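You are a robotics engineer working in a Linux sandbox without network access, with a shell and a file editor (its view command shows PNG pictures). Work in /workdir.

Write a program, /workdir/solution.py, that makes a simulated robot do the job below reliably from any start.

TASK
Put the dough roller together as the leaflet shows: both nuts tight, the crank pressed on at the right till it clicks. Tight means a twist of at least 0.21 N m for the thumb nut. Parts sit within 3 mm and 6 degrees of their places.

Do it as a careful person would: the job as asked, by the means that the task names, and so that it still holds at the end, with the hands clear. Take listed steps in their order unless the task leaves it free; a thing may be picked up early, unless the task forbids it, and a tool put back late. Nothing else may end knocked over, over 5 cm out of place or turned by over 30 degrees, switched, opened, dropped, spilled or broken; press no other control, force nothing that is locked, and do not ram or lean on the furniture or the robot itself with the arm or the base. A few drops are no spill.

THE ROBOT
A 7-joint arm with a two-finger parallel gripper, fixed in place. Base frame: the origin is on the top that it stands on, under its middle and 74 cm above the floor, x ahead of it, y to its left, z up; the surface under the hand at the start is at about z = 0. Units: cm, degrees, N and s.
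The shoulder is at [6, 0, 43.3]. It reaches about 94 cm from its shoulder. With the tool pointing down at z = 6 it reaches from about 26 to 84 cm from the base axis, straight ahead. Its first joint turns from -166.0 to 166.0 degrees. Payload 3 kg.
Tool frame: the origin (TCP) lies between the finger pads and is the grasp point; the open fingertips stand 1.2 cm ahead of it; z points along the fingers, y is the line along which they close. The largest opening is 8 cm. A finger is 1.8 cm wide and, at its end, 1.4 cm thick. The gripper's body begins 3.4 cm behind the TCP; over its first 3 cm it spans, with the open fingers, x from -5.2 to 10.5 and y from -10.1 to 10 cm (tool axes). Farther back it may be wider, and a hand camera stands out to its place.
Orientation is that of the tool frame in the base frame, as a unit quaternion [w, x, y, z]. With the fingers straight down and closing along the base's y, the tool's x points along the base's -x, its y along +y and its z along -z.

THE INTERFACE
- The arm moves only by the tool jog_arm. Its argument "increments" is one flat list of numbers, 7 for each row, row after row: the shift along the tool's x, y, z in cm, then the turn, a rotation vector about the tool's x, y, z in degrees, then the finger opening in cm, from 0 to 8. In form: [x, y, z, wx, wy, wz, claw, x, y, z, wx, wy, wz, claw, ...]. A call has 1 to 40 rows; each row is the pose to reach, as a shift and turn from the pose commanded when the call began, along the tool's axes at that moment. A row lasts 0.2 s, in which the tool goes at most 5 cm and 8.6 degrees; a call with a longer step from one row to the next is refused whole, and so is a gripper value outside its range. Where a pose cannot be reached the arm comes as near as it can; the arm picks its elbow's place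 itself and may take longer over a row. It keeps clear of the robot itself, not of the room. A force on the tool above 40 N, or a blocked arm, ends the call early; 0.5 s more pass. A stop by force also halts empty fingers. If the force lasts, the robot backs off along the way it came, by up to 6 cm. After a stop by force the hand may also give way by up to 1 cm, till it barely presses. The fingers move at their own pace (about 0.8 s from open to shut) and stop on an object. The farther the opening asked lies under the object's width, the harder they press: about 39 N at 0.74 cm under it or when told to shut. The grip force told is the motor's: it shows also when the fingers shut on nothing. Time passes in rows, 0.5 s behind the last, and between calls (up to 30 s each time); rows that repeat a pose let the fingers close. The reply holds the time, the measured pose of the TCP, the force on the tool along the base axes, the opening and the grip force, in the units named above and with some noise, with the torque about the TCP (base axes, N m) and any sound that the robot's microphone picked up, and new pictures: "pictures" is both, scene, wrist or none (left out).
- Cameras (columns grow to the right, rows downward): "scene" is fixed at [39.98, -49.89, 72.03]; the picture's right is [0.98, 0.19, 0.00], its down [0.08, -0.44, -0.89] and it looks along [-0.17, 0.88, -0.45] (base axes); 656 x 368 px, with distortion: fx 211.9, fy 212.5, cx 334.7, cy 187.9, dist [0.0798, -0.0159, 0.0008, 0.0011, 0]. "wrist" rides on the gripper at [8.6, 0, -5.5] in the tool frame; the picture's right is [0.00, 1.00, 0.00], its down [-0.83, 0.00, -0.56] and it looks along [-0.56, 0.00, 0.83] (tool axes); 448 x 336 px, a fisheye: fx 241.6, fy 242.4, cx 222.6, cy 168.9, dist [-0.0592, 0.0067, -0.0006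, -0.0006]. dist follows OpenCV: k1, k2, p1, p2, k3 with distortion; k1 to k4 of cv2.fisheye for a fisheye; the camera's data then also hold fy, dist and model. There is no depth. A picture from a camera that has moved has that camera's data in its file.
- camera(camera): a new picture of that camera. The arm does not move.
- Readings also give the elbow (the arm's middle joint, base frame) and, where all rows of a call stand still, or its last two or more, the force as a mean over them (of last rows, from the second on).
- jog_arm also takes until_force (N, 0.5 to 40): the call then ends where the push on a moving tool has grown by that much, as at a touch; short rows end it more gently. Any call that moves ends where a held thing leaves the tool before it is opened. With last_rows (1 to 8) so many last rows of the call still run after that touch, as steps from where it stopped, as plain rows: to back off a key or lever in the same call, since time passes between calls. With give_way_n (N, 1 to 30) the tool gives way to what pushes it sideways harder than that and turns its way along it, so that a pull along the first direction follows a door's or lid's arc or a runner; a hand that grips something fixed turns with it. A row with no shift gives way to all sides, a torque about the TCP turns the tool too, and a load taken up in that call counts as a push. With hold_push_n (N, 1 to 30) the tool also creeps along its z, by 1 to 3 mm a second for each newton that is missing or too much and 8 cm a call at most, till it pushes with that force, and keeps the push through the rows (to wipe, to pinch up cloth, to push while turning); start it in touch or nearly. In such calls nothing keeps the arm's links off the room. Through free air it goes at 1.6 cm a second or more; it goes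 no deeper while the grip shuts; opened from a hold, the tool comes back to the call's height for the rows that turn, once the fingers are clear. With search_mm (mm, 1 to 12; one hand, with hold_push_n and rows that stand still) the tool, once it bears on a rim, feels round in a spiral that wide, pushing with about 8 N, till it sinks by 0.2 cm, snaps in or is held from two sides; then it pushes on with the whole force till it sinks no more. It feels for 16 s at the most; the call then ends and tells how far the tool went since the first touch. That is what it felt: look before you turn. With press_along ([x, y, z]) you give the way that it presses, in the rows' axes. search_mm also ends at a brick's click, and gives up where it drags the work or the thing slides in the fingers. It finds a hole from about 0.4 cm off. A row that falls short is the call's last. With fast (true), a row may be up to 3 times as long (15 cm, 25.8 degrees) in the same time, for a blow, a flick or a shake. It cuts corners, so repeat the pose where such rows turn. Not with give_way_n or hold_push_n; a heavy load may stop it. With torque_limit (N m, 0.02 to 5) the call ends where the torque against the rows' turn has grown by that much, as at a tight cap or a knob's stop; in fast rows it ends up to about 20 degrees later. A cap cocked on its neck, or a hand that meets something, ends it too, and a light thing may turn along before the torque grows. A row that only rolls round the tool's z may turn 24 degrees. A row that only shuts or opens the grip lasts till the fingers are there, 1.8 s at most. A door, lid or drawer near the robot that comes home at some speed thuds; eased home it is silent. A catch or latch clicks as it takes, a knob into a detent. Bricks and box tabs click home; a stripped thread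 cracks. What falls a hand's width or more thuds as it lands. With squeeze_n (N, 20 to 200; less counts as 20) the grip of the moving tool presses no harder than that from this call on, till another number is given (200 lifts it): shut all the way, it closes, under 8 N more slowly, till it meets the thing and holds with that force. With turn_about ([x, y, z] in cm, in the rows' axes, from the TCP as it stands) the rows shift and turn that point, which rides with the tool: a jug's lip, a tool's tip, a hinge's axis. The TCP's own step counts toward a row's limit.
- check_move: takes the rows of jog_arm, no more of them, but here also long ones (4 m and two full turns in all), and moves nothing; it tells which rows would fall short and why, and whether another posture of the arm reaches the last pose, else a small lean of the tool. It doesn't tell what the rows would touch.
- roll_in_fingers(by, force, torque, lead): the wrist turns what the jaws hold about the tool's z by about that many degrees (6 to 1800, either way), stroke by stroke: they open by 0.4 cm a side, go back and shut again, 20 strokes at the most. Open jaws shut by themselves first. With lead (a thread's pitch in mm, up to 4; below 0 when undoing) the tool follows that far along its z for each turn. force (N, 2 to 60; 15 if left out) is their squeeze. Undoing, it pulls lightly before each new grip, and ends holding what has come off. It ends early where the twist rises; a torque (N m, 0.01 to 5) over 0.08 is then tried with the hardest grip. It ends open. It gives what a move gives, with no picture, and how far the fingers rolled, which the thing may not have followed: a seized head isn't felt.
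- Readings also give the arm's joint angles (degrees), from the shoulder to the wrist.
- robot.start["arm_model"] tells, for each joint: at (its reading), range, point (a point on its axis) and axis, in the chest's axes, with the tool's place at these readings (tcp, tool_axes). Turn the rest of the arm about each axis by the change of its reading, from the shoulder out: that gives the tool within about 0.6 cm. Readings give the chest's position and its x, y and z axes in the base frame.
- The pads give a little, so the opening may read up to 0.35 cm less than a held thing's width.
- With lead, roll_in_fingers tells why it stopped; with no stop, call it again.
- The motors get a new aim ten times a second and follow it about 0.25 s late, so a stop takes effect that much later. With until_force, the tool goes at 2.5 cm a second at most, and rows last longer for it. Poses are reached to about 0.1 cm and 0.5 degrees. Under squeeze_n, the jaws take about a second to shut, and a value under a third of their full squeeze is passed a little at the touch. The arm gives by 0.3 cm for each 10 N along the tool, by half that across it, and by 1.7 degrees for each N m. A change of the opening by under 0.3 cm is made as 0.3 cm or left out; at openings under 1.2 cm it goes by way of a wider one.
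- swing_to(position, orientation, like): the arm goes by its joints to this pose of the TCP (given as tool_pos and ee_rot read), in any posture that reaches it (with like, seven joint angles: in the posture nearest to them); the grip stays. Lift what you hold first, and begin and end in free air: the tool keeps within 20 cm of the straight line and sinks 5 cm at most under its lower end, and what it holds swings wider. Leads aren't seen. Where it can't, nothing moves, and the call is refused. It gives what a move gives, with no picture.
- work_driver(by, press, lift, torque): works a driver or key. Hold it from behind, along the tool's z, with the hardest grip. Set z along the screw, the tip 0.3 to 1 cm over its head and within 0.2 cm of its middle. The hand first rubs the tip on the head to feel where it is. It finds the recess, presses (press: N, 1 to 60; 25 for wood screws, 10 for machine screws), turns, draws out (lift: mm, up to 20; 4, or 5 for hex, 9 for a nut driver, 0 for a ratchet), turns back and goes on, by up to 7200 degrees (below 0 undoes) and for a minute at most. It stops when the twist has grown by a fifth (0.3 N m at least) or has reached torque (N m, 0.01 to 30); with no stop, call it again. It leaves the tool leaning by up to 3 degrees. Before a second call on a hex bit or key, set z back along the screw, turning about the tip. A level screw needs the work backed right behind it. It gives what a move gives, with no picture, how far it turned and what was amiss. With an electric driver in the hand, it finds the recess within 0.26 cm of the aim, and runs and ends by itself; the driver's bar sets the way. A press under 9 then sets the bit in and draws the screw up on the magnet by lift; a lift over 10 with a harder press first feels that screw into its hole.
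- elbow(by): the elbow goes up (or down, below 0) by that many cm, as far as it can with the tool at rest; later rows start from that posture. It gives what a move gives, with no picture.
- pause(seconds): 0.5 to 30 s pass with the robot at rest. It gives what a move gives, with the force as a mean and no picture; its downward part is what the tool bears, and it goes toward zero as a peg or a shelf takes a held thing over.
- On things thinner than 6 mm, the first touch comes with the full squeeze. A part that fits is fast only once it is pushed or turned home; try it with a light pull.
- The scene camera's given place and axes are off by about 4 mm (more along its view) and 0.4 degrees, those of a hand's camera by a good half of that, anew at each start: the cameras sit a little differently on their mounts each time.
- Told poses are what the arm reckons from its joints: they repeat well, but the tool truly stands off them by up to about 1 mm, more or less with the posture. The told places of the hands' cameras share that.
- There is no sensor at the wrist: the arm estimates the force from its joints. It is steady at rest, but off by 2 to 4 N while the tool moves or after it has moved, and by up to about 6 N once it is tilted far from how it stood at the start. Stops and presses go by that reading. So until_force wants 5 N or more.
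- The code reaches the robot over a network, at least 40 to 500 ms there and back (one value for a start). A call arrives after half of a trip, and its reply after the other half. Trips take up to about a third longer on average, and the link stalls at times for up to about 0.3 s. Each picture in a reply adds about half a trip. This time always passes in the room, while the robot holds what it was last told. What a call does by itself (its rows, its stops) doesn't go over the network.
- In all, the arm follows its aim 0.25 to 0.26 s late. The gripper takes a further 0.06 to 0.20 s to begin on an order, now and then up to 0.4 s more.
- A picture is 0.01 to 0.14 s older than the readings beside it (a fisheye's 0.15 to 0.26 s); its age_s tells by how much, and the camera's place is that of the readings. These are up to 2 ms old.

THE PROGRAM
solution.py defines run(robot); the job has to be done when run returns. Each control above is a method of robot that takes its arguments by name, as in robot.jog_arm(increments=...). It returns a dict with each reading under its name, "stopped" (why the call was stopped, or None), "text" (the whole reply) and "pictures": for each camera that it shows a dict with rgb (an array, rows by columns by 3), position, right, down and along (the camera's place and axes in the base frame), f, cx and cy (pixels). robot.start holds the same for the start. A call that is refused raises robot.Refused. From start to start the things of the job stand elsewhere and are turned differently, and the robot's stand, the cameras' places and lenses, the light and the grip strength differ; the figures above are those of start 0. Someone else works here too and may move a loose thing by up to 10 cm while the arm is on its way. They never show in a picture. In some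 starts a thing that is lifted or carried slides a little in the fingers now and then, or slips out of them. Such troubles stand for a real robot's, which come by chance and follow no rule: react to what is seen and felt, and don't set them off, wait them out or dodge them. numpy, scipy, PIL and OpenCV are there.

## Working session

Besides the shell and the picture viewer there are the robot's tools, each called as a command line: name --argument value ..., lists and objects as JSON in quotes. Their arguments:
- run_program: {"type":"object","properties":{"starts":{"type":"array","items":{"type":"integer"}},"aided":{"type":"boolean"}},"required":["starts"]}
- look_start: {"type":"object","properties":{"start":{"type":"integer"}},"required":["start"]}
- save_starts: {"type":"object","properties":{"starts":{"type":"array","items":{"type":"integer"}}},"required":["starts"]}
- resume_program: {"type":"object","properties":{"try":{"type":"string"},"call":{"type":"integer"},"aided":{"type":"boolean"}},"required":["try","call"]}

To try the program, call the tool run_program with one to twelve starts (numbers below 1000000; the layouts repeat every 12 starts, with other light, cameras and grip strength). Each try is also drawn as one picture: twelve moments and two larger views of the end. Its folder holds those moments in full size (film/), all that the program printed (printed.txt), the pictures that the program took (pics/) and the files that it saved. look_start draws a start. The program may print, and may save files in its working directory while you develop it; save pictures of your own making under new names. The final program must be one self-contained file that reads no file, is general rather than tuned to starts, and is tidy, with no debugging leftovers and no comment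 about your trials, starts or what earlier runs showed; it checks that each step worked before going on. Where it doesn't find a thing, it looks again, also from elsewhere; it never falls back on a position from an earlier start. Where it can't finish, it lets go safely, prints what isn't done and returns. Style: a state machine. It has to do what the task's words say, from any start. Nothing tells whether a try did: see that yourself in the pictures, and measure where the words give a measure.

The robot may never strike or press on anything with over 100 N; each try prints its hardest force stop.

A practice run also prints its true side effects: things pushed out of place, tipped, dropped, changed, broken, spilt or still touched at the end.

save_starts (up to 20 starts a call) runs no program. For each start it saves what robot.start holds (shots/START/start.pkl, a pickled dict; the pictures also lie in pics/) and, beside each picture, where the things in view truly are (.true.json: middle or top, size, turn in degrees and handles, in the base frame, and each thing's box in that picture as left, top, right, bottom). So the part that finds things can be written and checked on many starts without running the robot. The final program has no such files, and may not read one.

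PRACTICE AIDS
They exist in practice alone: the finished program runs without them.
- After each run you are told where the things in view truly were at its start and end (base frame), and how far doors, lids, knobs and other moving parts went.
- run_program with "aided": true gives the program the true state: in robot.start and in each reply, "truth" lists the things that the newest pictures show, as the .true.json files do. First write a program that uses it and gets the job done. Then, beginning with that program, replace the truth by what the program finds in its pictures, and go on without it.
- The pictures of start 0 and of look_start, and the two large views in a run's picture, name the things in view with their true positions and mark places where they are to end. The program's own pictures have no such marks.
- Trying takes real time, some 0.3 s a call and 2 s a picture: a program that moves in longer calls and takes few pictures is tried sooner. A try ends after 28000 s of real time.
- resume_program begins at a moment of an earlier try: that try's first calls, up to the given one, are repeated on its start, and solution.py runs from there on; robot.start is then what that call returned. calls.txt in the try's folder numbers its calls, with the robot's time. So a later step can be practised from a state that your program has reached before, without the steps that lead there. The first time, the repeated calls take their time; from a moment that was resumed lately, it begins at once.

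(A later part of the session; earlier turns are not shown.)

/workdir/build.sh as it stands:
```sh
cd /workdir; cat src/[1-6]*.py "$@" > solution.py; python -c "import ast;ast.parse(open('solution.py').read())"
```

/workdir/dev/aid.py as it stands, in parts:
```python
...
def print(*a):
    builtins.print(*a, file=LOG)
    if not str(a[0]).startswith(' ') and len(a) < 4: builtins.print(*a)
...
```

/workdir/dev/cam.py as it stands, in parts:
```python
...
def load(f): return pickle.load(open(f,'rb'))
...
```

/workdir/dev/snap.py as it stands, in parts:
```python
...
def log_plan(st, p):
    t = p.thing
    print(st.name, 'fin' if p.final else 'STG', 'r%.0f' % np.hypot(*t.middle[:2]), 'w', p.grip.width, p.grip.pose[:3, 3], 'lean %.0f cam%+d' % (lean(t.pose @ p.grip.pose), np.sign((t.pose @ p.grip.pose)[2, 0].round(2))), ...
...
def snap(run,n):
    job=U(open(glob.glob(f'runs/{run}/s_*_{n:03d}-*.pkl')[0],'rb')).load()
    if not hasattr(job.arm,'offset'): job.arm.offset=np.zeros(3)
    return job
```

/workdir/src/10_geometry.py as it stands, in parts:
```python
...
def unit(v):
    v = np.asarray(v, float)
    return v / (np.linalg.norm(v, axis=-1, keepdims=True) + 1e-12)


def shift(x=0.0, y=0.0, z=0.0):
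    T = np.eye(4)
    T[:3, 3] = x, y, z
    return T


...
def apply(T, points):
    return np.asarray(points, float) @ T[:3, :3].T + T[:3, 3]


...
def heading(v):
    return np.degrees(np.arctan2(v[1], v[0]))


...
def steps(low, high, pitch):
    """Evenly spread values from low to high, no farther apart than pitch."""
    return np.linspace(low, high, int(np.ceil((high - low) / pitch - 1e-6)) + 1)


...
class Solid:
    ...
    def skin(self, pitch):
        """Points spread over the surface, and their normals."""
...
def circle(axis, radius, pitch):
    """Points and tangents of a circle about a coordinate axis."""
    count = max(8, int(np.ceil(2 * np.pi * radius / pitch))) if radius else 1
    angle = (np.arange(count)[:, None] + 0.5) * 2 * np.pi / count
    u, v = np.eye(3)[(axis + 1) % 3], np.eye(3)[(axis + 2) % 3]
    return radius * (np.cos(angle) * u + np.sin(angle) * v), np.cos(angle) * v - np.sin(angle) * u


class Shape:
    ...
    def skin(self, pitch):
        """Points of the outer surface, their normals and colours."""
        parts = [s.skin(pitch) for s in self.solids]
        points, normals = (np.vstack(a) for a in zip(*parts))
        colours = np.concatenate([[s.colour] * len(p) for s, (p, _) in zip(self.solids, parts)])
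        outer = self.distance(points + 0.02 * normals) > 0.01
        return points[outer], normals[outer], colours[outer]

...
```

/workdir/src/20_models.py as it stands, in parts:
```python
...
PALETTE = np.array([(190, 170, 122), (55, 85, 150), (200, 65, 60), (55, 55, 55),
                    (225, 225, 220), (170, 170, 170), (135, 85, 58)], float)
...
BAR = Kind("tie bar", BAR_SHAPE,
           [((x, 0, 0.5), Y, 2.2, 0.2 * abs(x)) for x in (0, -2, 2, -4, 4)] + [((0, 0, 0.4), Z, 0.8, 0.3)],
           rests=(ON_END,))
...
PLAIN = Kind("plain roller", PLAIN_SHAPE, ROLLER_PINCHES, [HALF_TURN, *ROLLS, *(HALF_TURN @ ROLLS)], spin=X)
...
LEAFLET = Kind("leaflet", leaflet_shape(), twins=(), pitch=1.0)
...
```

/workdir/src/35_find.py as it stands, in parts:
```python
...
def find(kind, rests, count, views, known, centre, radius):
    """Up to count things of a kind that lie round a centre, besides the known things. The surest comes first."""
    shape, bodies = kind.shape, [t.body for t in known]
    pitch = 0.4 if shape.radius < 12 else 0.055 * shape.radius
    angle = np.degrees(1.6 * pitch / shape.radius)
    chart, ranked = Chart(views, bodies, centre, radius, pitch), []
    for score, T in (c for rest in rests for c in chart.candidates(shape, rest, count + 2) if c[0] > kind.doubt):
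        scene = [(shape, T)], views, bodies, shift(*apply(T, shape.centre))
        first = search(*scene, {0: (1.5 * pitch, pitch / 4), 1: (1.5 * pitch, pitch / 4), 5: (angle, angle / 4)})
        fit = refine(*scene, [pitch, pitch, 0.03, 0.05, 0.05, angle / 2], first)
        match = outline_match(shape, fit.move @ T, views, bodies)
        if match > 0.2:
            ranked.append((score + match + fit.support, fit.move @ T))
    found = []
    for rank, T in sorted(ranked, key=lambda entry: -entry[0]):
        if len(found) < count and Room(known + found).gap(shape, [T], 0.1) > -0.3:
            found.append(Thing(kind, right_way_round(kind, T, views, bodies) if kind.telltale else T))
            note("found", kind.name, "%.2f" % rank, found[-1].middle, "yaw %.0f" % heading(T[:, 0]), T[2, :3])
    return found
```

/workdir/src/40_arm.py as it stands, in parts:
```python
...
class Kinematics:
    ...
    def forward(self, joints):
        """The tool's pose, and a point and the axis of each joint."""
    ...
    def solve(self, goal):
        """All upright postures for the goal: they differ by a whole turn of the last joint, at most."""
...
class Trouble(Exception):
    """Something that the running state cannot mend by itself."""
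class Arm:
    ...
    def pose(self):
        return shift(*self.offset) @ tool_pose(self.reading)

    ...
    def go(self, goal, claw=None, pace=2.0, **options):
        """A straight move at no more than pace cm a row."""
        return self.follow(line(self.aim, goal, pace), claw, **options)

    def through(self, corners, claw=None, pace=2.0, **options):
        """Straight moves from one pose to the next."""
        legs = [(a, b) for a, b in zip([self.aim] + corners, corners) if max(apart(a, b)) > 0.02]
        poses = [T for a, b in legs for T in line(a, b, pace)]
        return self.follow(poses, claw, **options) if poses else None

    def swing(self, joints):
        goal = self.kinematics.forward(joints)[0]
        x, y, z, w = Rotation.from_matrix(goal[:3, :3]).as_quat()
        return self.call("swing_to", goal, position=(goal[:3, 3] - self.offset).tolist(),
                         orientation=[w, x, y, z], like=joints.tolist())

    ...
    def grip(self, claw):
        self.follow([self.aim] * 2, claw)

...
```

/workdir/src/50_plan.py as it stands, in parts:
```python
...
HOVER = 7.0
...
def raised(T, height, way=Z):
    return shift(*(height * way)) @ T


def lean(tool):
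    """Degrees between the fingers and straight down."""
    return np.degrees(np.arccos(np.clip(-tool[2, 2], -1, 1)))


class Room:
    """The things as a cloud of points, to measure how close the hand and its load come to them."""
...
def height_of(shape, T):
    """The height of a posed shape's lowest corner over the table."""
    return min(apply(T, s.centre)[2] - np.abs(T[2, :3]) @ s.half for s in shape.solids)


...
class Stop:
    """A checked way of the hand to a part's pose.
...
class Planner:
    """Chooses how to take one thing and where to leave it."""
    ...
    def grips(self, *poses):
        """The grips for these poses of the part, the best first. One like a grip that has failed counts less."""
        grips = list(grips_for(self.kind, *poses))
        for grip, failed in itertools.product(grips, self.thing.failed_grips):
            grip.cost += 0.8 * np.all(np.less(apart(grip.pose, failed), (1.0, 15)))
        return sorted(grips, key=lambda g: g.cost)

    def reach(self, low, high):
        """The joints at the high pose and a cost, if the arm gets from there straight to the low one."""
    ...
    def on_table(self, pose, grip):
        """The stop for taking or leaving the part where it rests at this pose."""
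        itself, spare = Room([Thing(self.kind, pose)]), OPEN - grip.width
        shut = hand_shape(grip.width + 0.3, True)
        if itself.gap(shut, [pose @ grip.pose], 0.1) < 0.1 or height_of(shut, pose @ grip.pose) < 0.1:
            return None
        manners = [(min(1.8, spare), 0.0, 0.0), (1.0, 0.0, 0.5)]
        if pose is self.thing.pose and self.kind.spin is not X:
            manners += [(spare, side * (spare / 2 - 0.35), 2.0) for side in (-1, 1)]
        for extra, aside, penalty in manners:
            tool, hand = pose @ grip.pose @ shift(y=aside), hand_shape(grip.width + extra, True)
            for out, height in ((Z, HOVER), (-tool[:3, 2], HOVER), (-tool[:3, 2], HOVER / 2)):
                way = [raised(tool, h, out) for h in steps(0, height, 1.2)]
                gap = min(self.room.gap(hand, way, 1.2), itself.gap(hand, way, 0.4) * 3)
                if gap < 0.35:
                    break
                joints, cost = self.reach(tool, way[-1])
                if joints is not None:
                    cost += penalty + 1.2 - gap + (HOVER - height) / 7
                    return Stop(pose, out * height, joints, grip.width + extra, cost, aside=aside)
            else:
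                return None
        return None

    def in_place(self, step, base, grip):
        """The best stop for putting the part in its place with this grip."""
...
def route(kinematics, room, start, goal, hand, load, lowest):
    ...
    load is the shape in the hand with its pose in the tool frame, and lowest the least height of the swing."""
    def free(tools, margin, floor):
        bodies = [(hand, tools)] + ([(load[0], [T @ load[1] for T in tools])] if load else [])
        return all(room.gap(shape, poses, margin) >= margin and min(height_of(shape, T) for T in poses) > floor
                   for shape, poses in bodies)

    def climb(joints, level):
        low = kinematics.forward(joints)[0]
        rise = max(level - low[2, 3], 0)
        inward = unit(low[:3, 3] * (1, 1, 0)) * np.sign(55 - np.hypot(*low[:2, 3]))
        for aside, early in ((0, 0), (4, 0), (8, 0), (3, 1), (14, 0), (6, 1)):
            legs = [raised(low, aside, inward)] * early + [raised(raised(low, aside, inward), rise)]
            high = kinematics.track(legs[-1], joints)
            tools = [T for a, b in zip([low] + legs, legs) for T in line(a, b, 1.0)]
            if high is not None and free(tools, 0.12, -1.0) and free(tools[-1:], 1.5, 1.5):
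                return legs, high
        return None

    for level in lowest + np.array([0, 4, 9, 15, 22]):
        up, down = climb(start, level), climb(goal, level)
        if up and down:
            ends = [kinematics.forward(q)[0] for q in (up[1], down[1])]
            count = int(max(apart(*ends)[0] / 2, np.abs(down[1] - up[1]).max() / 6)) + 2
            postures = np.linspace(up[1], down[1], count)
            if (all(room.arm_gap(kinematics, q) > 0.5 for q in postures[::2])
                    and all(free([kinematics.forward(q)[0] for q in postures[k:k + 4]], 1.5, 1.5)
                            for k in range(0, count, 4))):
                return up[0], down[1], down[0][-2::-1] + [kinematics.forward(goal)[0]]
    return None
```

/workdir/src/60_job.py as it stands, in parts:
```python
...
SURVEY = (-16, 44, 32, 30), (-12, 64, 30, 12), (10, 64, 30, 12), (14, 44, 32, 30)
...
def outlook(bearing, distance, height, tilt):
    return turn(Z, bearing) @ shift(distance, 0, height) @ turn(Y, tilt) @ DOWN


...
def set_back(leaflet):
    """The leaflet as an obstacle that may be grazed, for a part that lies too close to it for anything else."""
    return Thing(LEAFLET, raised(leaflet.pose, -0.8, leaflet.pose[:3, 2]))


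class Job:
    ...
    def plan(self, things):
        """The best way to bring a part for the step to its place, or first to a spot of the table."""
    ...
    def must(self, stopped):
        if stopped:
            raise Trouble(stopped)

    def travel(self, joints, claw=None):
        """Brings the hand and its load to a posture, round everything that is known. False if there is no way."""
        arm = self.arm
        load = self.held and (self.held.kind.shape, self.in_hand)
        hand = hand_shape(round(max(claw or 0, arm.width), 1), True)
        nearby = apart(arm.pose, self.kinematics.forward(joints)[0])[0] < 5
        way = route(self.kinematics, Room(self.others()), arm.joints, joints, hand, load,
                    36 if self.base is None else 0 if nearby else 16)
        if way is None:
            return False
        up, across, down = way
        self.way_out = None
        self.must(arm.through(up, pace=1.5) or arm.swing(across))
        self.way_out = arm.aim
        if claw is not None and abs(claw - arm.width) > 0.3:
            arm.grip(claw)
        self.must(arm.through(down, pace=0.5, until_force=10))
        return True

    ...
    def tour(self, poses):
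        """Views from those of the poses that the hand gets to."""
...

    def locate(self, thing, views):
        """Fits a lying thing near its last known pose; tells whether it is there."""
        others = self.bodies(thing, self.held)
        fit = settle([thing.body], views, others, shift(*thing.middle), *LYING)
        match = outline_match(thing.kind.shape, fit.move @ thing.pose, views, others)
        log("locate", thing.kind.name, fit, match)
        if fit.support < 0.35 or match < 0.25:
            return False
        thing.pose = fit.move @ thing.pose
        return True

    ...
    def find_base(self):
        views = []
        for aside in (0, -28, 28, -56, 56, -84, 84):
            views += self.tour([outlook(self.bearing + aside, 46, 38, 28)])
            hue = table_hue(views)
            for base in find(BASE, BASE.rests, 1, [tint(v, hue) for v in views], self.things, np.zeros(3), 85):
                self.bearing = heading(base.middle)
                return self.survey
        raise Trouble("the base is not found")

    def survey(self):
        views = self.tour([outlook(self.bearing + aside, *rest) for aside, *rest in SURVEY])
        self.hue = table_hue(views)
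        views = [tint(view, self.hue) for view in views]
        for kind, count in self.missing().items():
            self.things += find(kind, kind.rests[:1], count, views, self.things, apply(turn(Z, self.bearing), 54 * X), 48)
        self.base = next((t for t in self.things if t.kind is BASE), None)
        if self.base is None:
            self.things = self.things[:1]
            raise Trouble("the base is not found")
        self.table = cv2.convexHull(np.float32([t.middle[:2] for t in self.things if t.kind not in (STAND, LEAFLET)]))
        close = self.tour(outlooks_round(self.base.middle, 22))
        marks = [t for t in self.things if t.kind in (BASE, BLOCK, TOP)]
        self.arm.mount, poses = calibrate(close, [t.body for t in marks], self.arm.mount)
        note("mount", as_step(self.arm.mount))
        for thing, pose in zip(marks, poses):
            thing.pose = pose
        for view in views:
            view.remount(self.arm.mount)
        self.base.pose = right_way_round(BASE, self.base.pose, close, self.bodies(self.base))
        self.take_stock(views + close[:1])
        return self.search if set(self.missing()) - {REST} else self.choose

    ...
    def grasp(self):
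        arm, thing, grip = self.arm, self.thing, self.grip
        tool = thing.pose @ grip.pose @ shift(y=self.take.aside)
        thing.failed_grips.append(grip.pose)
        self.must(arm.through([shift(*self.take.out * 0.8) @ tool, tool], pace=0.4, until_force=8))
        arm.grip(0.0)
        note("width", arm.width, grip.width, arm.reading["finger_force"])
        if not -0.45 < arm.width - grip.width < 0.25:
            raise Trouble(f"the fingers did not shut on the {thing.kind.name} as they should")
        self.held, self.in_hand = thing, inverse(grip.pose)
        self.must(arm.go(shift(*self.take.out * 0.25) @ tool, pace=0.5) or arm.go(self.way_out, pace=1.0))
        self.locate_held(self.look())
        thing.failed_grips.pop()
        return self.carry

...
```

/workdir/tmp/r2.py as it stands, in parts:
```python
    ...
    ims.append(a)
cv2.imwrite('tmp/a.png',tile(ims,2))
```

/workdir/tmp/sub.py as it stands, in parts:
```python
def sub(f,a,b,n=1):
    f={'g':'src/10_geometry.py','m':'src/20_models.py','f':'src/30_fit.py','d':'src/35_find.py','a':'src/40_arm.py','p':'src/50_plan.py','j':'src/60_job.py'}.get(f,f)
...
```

```bash
cd /workdir && cat dev/aid.py dev/snap.py tmp/sub.py tmp/s.py tmp/plan.py tmp/q.py; ls runs | tail -10
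```

```text
# ---- dev only
import pickle
np.set_printoptions(precision=2, suppress=True, linewidth=200)
import builtins
LOG = open('log.txt', 'a', buffering=1)
def print(*a):
    builtins.print(*a, file=LOG)
    if not str(a[0]).startswith(' ') and len(a) < 4: builtins.print(*a)
def note(*a): print('   ', *a)
def log(what, name, fit, match=None): print('   ', what, name, 'sup %.2f seen %.0f' % (fit.support, fit.seen), fit.step, '' if match is None else 'match %.2f' % match)
def log_plan(st, p):
    t = p.thing
    print(st.name, 'fin' if p.final else 'STG', 'r%.0f' % np.hypot(*t.middle[:2]), 'w', p.grip.width, p.grip.pose[:3, 3], 'lean %.0f cam%+d' % (lean(t.pose @ p.grip.pose), np.sign((t.pose @ p.grip.pose)[2, 0].round(2))), 'short', p.leave.short, 'cost %.1f %.1f %.1f' % (p.grip.cost, p.take.cost, p.leave.cost))
_look = Arm.look
def look(self):
    v = _look(self); self.count = getattr(self, 'count', 0) + 1
    job = JOB[0]
    pickle.dump(dict(pic=self.reading['pictures']['wrist'], tool=v.tool, opening=self.width, mount=self.mount, hue=job.hue, things=[(t.kind.name, self.pose @ job.in_hand if t is job.held else t.pose, t.seated, t is job.held) for t in job.things], truth=self.reading.get('truth')), open('v%03d.pkl' % self.count, 'wb'))
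    print('    look', self.count, 't=%.0f' % self.reading['time'])
    return v
Arm.look = look
JOB = []
CALLS = open('moves.txt', 'a', buffering=1)
_call = Arm.call
def call(self, control, aim=None, **a):
    r = _call(self, control, aim, **a); g = self.reading; self.n = getattr(self, 'n', 0) + 1
    builtins.print(self.n, 't=%.1f' % g['time'], control, {k: v for k, v in a.items() if k not in ('increments', 'position', 'orientation', 'like')}, np.array(g['tool_pos']), 'F', np.array(g['force']), 'T', np.array(g['torque']), 'w', g['grip_width'], g['finger_force'], g.get('heard') or '', g['stopped'] or '', file=CALLS)
    return r
Arm.call = call
KINDS = {k.name: k for k in (BASE, BLOCK, PLAIN, DRIVE, SHELF, TOP, BAR, NUT, CRANK, REST, LEAFLET, STAND)}
class P(pickle.Pickler):
    def persistent_id(self, o):
        if isinstance(o, Kind): return o.name
        if o is ROBOT[0]: return 'robot'
        if isinstance(o, type) and o.__name__ in globals() and globals()[o.__name__] is o and o.__module__.startswith('<'): return 'class ' + o.__name__
class U(pickle.Unpickler):
    def persistent_load(self, n): return ROBOT[0] if n == 'robot' else globals()[n[6:]] if n.startswith('class ') else KINDS[n]
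ROBOT = []
RESUME = SNAP = None
def run(robot):
    import glob, os
    ROBOT.append(robot)
    if robot.start['time'] > 0:
        start = os.getcwd().split('_')[-1]
        f = sorted(glob.glob('/workdir/runs/%s/s_*_%s*.pkl' % SNAP))[0]
        print('resuming', f)
        job = U(open(f, 'rb')).load(); job.arm.reading = robot.start; state = getattr(job, RESUME or f.split('_', 3)[-1][:-4].split('-')[1])
    else:
        job = Job(robot); state = job.find_base
    JOB.append(job)
    n = 0
    while state:
        n += 1
        P(open('s_%.1f_%03d-%s.pkl' % (job.arm.reading['time'], n, state.__name__), 'wb')).dump(job)
        state = job.advance(state) if hasattr(job, 'advance') else state()
import glob,sys,time,json,os
src=''.join(open(f).read() for f in sorted(glob.glob('src/[1-6]*.py')))
exec(compile(src,'<sol>','exec'))
exec(open('dev/draw.py').read())
np.set_printoptions(precision=2,suppress=True,linewidth=170)
def note(*a): print('   ', *a)
def log(what, name, fit, match=None): print('   ', what, name, 'sup %.2f seen %.0f' % (fit.support, fit.seen), fit.step, '' if match is None else 'match %.2f' % match)
def log_plan(st, p):
    t = p.thing
    print(st.name, 'fin' if p.final else 'STG', 'r%.0f' % np.hypot(*t.middle[:2]), 'w', p.grip.width, p.grip.pose[:3, 3], 'lean %.0f cam%+d' % (lean(t.pose @ p.grip.pose), np.sign((t.pose @ p.grip.pose)[2, 0].round(2))), 'short', p.leave.short,'aside',p.take.aside,'out',p.take.out, 'cost %.1f %.1f %.1f' % (p.grip.cost, p.take.cost, p.leave.cost))
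class U(pickle.Unpickler):
    def persistent_load(self, n): return None if n == 'robot' else globals()[n[6:]] if n.startswith('class ') else KINDS[n]
def snap(run,n):
    job=U(open(glob.glob(f'runs/{run}/s_*_{n:03d}-*.pkl')[0],'rb')).load()
    if not hasattr(job.arm,'offset'): job.arm.offset=np.zeros(3)
    return job
def sub(f,a,b,n=1):
    f={'g':'src/10_geometry.py','m':'src/20_models.py','f':'src/30_fit.py','d':'src/35_find.py','a':'src/40_arm.py','p':'src/50_plan.py','j':'src/60_job.py'}.get(f,f)
    s=open(f).read(); assert s.count(a)>=1,(f,a); assert n==0 or s.count(a)==1,('many',f,a); open(f,'w').write(s.replace(a,b))
exec(open('dev/snap.py').read())
def explain(job,t,things,n=12):
    P=Planner(job.kinematics,things,t); K=job.kinematics; k=0
    for g in P.grips(t.pose):
        tool=t.pose@g.pose; q=K.solve(tool)
        if q is None: continue
        a=P.on_table(t.pose,g); b=P.in_place(job.step,job.base.pose,g)
        near=[(o.kind.name[:6],a_,round(Room([o]).gap(hand_shape(8.,True),[tool@shift(y=a_)],2),2)) for o in things if o is not t for a_ in (-2.55,2.55) if Room([o]).gap(hand_shape(8.,True),[tool@shift(y=a_)],2)<0.5]
        print(g.pose[:3,3],'c%.1f lean %.0f'%(g.cost,lean(tool)),tool[:3,0],a and round(a.cost,1),b and round(b.cost,1),'arm %.1f'%P.room.arm_gap(K,q),near); k+=1
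        if k>=n: break
job=snap('031_start2',97)
explain(job,[t for t in job.things if t.kind is BAR][0],[set_back(t) if t.kind is LEAFLET else t for t in job.things])
job=snap('031_start0',13)
explain(job,job.thing,job.things,22)
import glob,sys,time,json
for f in sorted(glob.glob('src/[1-5]*.py')): exec(open(f).read())
exec(open('dev/draw.py').read())
np.set_printoptions(precision=1,suppress=True,linewidth=170)
for i in map(int,sys.argv[1:]):
    d,vs=survey(i); K=Kinematics(d['start'])
    things=truth_things(json.load(open(f'shots/{i}/pics/000_scene.true.json'))['things'],i)+[Thing(STAND,np.eye(4))]
    base=[t for t in things if t.kind is BASE][0]
    spots0=[t.middle*(1,1,0) for t in things if t.kind in (BLOCK,TOP)]
    q=np.array(d['start']['joint angles'])
    print('LAYOUT',i)
    for st in leaflet_steps():
        t0=time.time()
        cands=[t for t in things if t.kind is st.kind and not t.seated]
        for hop in range(3):
            best=None
            for t in cands:
                p=Planner(K,things,t).direct(st,base.pose,t.pose,best.cost if best else np.inf)
                best=p or best
            if best is None:
                spots=sorted(spots0,key=lambda s:abs(np.linalg.norm(s)-60))
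                best=Planner(K,things,cands[0]).staged(st,base.pose,spots)
            if best is None: print('   ',st.name,'NO PLAN'); break
            p=best; t=p.thing
            r1=route(K,Room(things),q,p.take.joints,hand_shape(p.take.claw,True),None,16)
            q1=K.track(raised(t.pose@p.grip.pose,2,unit(p.take.out)),p.take.joints)
            r2=route(K,Room([x for x in things if x is not t]),q1,p.leave.joints,hand_shape(p.grip.width,True),(t.kind.shape,inverse(p.grip.pose)),16)
            print('   %-26s'%st.name,'fin' if p.final else 'STG','r%.0f'%np.hypot(*t.middle[:2]),'w',p.grip.width,p.grip.pose[:3,3],'lean %.0f cam%+d'%(lean(t.pose@p.grip.pose),np.sign((t.pose@p.grip.pose)[2,0].round(2))),'short',p.leave.short,'cost %.1f %.1f %.1f'%(p.grip.cost,p.take.cost,p.leave.cost),'z',[r and round(r[0][-1][2,3]) for r in (r1,r2)],'t%.1f'%(time.time()-t0))
            t.pose=p.leave.pose; q=p.leave.joints
            if p.final and t.kind is NUT: t.pose=t.pose@shift(z=-0.75)
            if p.final: t.seated=True; break
            cands=[t]
import glob,sys,time,json
for f in sorted(glob.glob('src/[1-5]*.py')): exec(open(f).read())
exec(open('dev/draw.py').read())
np.set_printoptions(precision=2,suppress=True,linewidth=170)
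i=int(sys.argv[1]); name=sys.argv[2]
d,vs=survey(i); K=Kinematics(d['start'])
things=truth_things(json.load(open(f'shots/{i}/pics/000_scene.true.json'))['things'],i)+[Thing(STAND,np.eye(4))]
base=[t for t in things if t.kind is BASE][0]
for st in leaflet_steps():
    t=min([t for t in things if t.kind is st.kind and not t.seated],key=lambda t:np.linalg.norm(t.middle))
    if st.name==name: break
    t.pose=base.pose@st.place; t.seated=True
print(t.middle, base.middle, heading(base.pose[:,0]), heading(t.pose[:,0]),heading(t.middle-K.shoulder))
P=Planner(K,things,t)
n=0
for g in P.grips(t.pose):
    tool=t.pose@g.pose
    q=K.solve(tool)
    if q is None: continue
    a=P.on_table(t.pose,g); b=P.in_place(st,base.pose,g)
    print(g.pose[:3,3],'c%.1f lean %.0f'%(g.cost,lean(tool)),tool[:3,0],a and round(a.cost,1),b and round(b.cost,1), 'h %.2f'%height_of(hand_shape(4.0,True),tool),'gap %.2f'%P.room.gap(hand_shape(g.width+1,True),[tool],2),'arm %.1f'%P.room.arm_gap(K,q),q.round())
    n+=1
    if n>24: break
if name=='tie bar':
  for g in P.grips(t.pose)[:60]:
    if K.solve(t.pose@g.pose) is None: continue
    print(g.pose[:3,3],'lean %.0f'%lean(t.pose@g.pose),['%.2f'%P.room.gap(hand_shape(8.,True),[t.pose@g.pose@shift(y=a)],2) for a in (-2.55,2.55)])
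023_start0
024_start0
025_start0
026_start0
027_start0
028_start0
029_start0
030_start0
031_start0
031_start2
```

```bash
cd /workdir && cat > tmp/top.py <<'E'
exec(open('dev/snap.py').read())
def topview(things, fn, extra=(), scale=9, box=None):
    pts=np.vstack([apply(t.pose,t.kind.skin) for t in things])
    lo,hi=(pts[:,:2].min(0)-3,pts[:,:2].max(0)+3) if box is None else map(np.array,box)
    img=np.full((int((hi[0]-lo[0])*scale),int((hi[1]-lo[1])*scale),3),255,np.uint8)
    def put(P,col):
        for p in P[np.argsort(P[:,2])]:
            c=tuple(int(v*(1-min(p[2],25)/50)) for v in col)
            cv2.circle(img,(int((hi[1]-p[1])*scale),int((hi[0]-p[0])*scale)),1,c,-1)
    for t in things:
        P=apply(t.pose,t.kind.skin); put(P[P[:,2]<14], PALETTE[t.kind.shape.solids[0].colour][::-1]*0.9)
    for s,T in extra: put(apply(T,s.skin(0.6)[0]),(0,200,0))
    cv2.imwrite(fn,img)
if __name__=='__main__':
    job=snap('031_start2',97)
    for t in job.things:
        if not t.seated: print(t.kind.name,t.middle,'r %.1f'%np.hypot(*(t.middle-job.kinematics.shoulder)[:2]),'yaw %.0f'%heading(t.pose[:,0]), t.pose[:3,3])
    topview(job.things,'tmp/a.png')
E
python tmp/top.py
```

```text
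stand [ 4.8   4.15 21.1 ] r 4.3 yaw 0 [0. 0. 0.]
base [ 41.48 -34.81   7.02] r 49.7 yaw -65 [ 41.49 -34.83  -0.06]
leaflet [ 66.57 -25.31  12.93] r 65.6 yaw -47 [ 59.6  -31.81   0.08]
thumb nut [ 63.09 -61.53   0.8 ] r 83.9 yaw -17 [ 63.09 -61.53   0.  ]
thumb nut [ 63.99 -53.99   0.8 ] r 79.2 yaw -17 [ 63.99 -53.99   0.  ]
tie bar [ 71.68 -50.06   0.41] r 82.6 yaw 131 [ 71.68 -50.06   0.01]
crank [ 46.47 -66.83   1.08] r 78.1 yaw -44 [ 42.79 -67.13   1.08]
roller rest [28.22 -9.34  0.79] r 24.1 yaw 121 [28.22 -9.34 -0.01]
```

View /workdir/tmp/a.png

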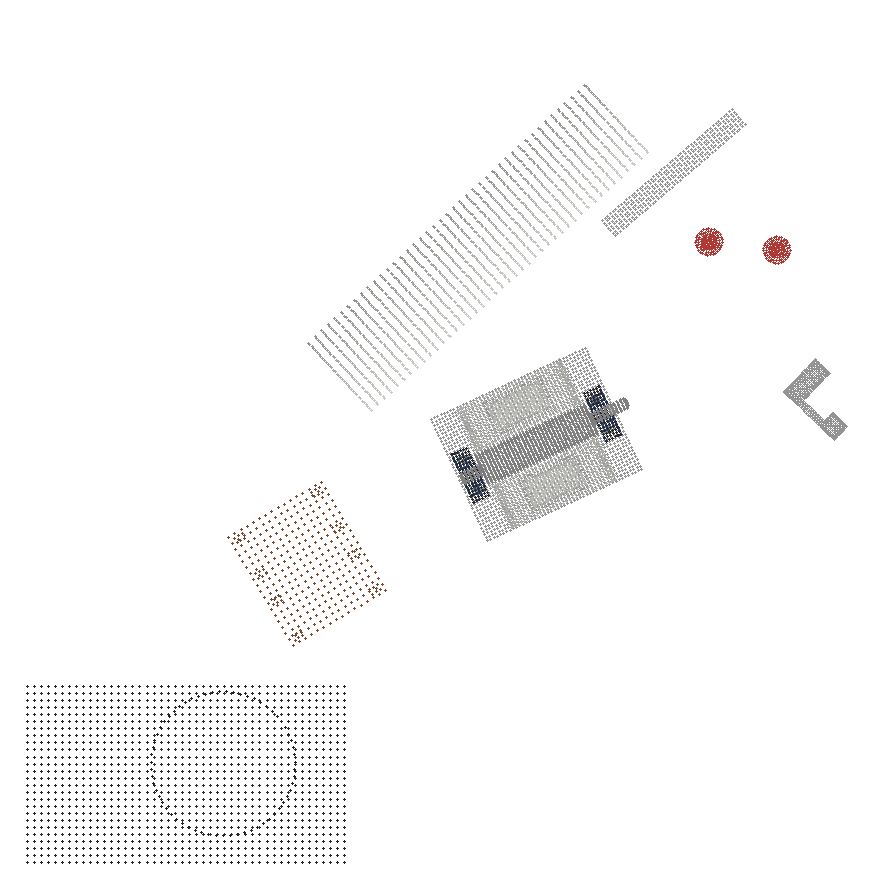

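```bash
cd /workdir && cat > tmp/e.py <<'E'
exec(open('tmp/sub.py').read())
sub('m','for x in (0, -2, 2, -4, 4)] + [((0, 0, 0.4), Z, 0.8, 0.3)]','for x in (0, -2, 2, -4, 4, -5.5, 5.5, -7, 7)]\n           + [((0, 0, 0.4), Z, 0.8, 0.3)]')
sub('p','''            for out, height in ((Z, HOVER), (-tool[:3, 2], HOVER), (-tool[:3, 2], HOVER / 2)):
                way = [raised(tool, h, out) for h in steps(0, height, 1.2)]
                gap = min(self.room.gap(hand, way, 1.2), itself.gap(hand, way, 0.4) * 3)
                if gap < 0.35:
                    break
                joints, cost = self.reach(tool, way[-1])
                if joints is not None:
                    cost += penalty + 1.2 - gap + (HOVER - height) / 7
                    return Stop(pose, out * height, joints, grip.width + extra, cost, aside=aside)
            else:
                return None
        return None
''','''            if self.room.gap(hand, [tool], 0.35) < 0.35:
                continue
            if self.kinematics.solve(tool) is None:
                return None
            back, slant = -tool[:3, 2], np.cross(tool[:3, 1], Z)
            for out, height in ((Z, HOVER), (back, HOVER), (back, HOVER / 2),
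                                (unit(Z + slant), HOVER), (unit(Z - slant), HOVER)):
                heights = steps(0, height, 1.2)
                way = [raised(tool, h, out) for h in heights]
                gap = min(self.room.gap(hand, way, 1.2), itself.gap(hand, way, 0.4) * 3)
                if gap >= 0.35 and self.lifts(pose, heights[:, None] * out):
                    joints, cost = self.reach(tool, way[-1])
                    if joints is not None:
                        cost += penalty + 1.2 - gap + (HOVER - height) / 7 + 1 - out[2]
                        return Stop(pose, out * height, joints, grip.width + extra, cost, aside=aside)
        return None

    def lifts(self, pose, shifts):
        """Whether the part itself comes away from this pose along these shifts without catching on anything."""
        gaps = self.room.gaps(self.kind.shape, [shift(*s) @ pose for s in shifts], 0.5)
        return gaps[1:].min() >= min(gaps[0] + 0.1, 0.5) - 0.15 and gaps[-1] >= 0.35
''')
sub('p','''    def free(tools, margin, floor):
        bodies = [(hand, tools)] + ([(load[0], [T @ load[1] for T in tools])] if load else [])
        return all(room.gap(shape, poses, margin) >= margin and min(height_of(shape, T) for T in poses) > floor
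                   for shape, poses in bodies)

    def climb(joints, level):
        low = kinematics.forward(joints)[0]
''','''    def bodies(tools):
        return [(hand, tools)] + ([(load[0], [T @ load[1] for T in tools])] if load else [])

    def free(tools, margin, floor):
        return all(room.gap(shape, poses, 0.1 + max(margin, 0)) >= margin
                   and min(height_of(shape, T) for T in poses) > floor for shape, poses in bodies(tools))

    def climb(joints, level, margin):
        low = kinematics.forward(joints)[0]
''')
sub('p','free(tools, 0.12, -1.0) and','free(tools, margin, -1.0) and')
sub('p','''    for level in lowest + np.array([0, 4, 9, 15, 22]):
        up, down = climb(start, level), climb(goal, level)
''','''    tight = min(room.gap(shape, poses, 0.3) for shape, poses in bodies([kinematics.forward(start)[0]])) - 0.18
    for level in lowest + np.array([0, 4, 9, 15, 22]):
        up, down = climb(start, level, tight), climb(goal, level, 0.12)
''')
sub('j','''    def locate(self, thing, views):''','''    def overlook(self, outlooks):
        views = self.tour([outlook(self.bearing + aside, *rest) for aside, *rest in outlooks])
        if not views:
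            raise Trouble("there is no free way to look over the table")
        return views

    def locate(self, thing, views):''')
sub('j','self.tour([outlook(self.bearing + aside, 46, 38, 28)])','self.overlook([(aside, 46, 38, 28)])')
sub('j','self.tour([outlook(self.bearing + aside, *rest) for aside, *rest in SURVEY])','self.overlook(SURVEY)',0)
sub('j','''        self.must(arm.go(shift(*self.take.out * 0.25) @ tool, pace=0.5) or arm.go(self.way_out, pace=1.0))
''','''        self.must(arm.through([shift(*self.take.out * 0.8) @ tool, self.way_out], pace=0.5, until_force=14))
''')
sub('j','''        self.must(arm.through(up, pace=1.5) or arm.swing(across))''','''        self.must(arm.through(up, pace=1.5) or arm.swing(across))''')
E
python tmp/e.py && cat > tmp/s.py <<'E'
exec(open('dev/snap.py').read())
job=snap('031_start2',97)
t0=time.time(); p=job.plan(job.things); print(time.time()-t0); p and log_plan(job.step,p)
t0=time.time(); p=job.plan([set_back(t) if t.kind is LEAFLET else t for t in job.things]); print(time.time()-t0); p and log_plan(job.step,p)
job=snap('031_start0',13)
import glob
print([f.split('/')[-1] for f in sorted(glob.glob('runs/031_start0/s_*'),key=lambda f:f.split('_')[-1])])
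job=snap('031_start0',20)
print(job.step.name)
t0=time.time(); p=job.plan(job.things); print(time.time()-t0); p and log_plan(job.step,p)
E
python tmp/s.py
```

```text
11.981611728668213
1.5139381885528564
tie bar fin r87 w 2.2 [ 5.5  -0.    1.44] lean 0 cam+0 short 0.0 aside -2.55 out [0. 0. 7.] cost 1.6 2.6 0.1
['s_3.5_002-survey.pkl', 's_74.6_003-choose.pkl', 's_74.6_004-approach.pkl', 's_94.6_005-grasp.pkl', 's_105.4_006-carry.pkl', 's_116.3_007-align.pkl', 's_118.5_008-insert.pkl', 's_131.9_009-withdraw.pkl', 's_136.4_010-verify.pkl', 's_137.4_012-choose.pkl', 's_137.4_013-approach.pkl', 's_152.9_014-grasp.pkl', 's_164.2_015-carry.pkl', 's_170.8_016-align.pkl', 's_173.0_017-insert.pkl', 's_186.6_018-withdraw.pkl', 's_191.1_019-verify.pkl', 's_192.1_021-choose.pkl', 's_192.1_022-approach.pkl', 's_204.0_023-grasp.pkl', 's_214.6_024-carry.pkl', 's_214.6_025-recover.pkl', 's_216.5_026-search.pkl', 's_0.0_001-find_base.pkl', 's_192.1_020-finish_step.pkl', 's_137.4_011-finish_step.pkl']
left lower bearing block
3.2103328704833984
left lower bearing block fin r28 w 5.8 [0.58 0.   3.32] lean 43 cam+1 short 0.0 aside 0.0 out [0. 0. 7.] cost 1.7 0.7 0.5
```

```bash
cd /workdir && cat > tmp/s.py <<'E'
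exec(open('dev/snap.py').read())
job=snap('031_start0',22)
print(job.step.name, job.thing.middle, heading(job.thing.pose[:,0]))
t0=time.time(); p=job.plan(job.things); print(time.time()-t0); p and log_plan(job.step,p)
print(Room([job.things[0]]).gaps(PLAIN.shape,[shift(*p.take.out*k/7)@job.thing.pose for k in range(8)],2))
job=snap('031_start0',13)
P=Planner(job.kinematics,job.things,job.thing)
for g in P.grips(job.thing.pose)[:14]:
    a=P.on_table(job.thing.pose,g); b=P.in_place(job.step,job.base.pose,g)
    print(g.pose[:3,3],'c%.1f lean %.0f'%(g.cost,lean(job.thing.pose@g.pose)),a and round(a.cost,1),b and (round(b.cost,1),b.short))
E
python tmp/s.py; grep -n "choose\|tie" runs/031_start2/log.txt | tail -3; ls runs/031_start2/s_*_09[4-8]*; grep -n " 6[0-9][0-9]\.\| 7[0-9][0-9]\." runs/031_start2/calls.txt | head -0; head -3 runs/031_start2/calls.txt
```

```text
plain roller [21.94 17.29  2.34] -18.493831500050256
1.3650214672088623
plain roller STG r28 w 3.5 [0.  0.  0.3] lean 22 cam+1 short 0.0 aside 0.0 out [ 2.49 -0.83  6.49] cost 0.4 1.1 0.0
[2.   1.77 1.43 0.52 0.04 0.42 0.79 1.11]
[0.  0.  2.7] c0.0 lean 0 None None
[0.  0.  2.7] c0.0 lean 0 None None
[0.  0.  2.7] c0.2 lean 12 2.8 None
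[0.  0.  2.7] c0.2 lean 12 2.8 None
[0.  0.  2.7] c0.2 lean 12 None None
[0.  0.  2.7] c0.2 lean 12 None None
[0.  0.  2.7] c0.4 lean 22 0.7 None
[0.  0.  2.7] c0.4 lean 22 0.7 None
[0.  0.  2.7] c0.4 lean 22 None None
[0.  0.  2.7] c0.4 lean 22 None None
[0.   0.   1.85] c0.4 lean 0 None None
[0.   0.   1.85] c0.4 lean 0 None None
[ 0.  -1.9  2.7] c0.5 lean 0 0.0 (np.float64(3.8), np.float64(5.0))
[ 0.  -1.9  2.7] c0.5 lean 0 0.1 (np.float64(4.6), np.float64(2.7199999999999998))
272:    locate tie bar sup 0.65 seen 116 [ 0.    0.01  0.    0.    0.   -0.07] match 0.90
275:Trouble in 'choose': no tie bar is to be gripped
276:Not done: tie bar, right thumb nut, left thumb nut, crank
runs/031_start2/s_508.4_094-recover.pkl
runs/031_start2/s_535.2_095-search.pkl
runs/031_start2/s_549.1_096-choose.pkl
runs/031_start2/s_549.1_097-recover.pkl
runs/031_start2/s_577.5_098-search.pkl
1 0.8 s jog_arm
2 3.3 s swing_to
3 4.1 s jog_arm
```

```bash
cd /workdir && cat > tmp/e.py <<'E'
exec(open('tmp/sub.py').read())
sub('p','''        """Whether the part itself comes away from this pose along these shifts without catching on anything."""
        gaps = self.room.gaps(self.kind.shape, [shift(*s) @ pose for s in shifts], 0.5)
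        return gaps[1:].min() >= min(gaps[0] + 0.1, 0.5) - 0.15 and gaps[-1] >= 0.35
''','''        """Whether the part itself gets clear along these shifts without coming close to anything anew."""
        gaps = self.room.gaps(self.kind.shape, [shift(*s) @ pose for s in shifts], 0.7)
        return np.all(gaps > np.maximum.accumulate(gaps) - 0.15) and gaps[-1] > 0.35
''')
E
python tmp/e.py; sed -i '/^job=snap(.031_start0.,13)/,$d' tmp/s.py; python tmp/s.py; ls runs/031_start2/s_*_08[0-9]* runs/031_start2/s_*_07[5-9]* ; grep -n "^[0-9]* \(3[0-9][0-9]\|4[0-9][0-9]\)\." runs/031_start2/calls.txt | sed -n '1p;$p'
```

```text
plain roller [21.94 17.29  2.34] -18.493831500050256
1.329298496246338
plain roller STG r28 w 3.5 [0.  0.  0.3] lean 22 cam+1 short 0.0 aside 0.0 out [ 4.69 -1.57  4.95] cost 0.4 0.9 0.0
[2.   2.   1.88 1.44 1.52 1.94 2.   2.  ]
runs/031_start2/s_426.8_075-choose.pkl
runs/031_start2/s_426.8_076-approach.pkl
runs/031_start2/s_441.2_077-grasp.pkl
runs/031_start2/s_451.3_078-carry.pkl
runs/031_start2/s_459.7_079-align.pkl
runs/031_start2/s_461.4_080-insert.pkl
runs/031_start2/s_467.7_081-withdraw.pkl
runs/031_start2/s_470.3_082-verify.pkl
runs/031_start2/s_471.1_083-finish_step.pkl
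runs/031_start2/s_471.1_084-choose.pkl
runs/031_start2/s_471.1_085-approach.pkl
runs/031_start2/s_480.1_086-grasp.pkl
runs/031_start2/s_489.6_087-carry.pkl
runs/031_start2/s_495.9_088-align.pkl
runs/031_start2/s_498.3_089-insert.pkl
138:138 300.0 s swing_to
237:237 498.3 s jog_arm
```

```bash
cd /workdir && sh build.sh dev/aid.py
```

```text
(no output)
```

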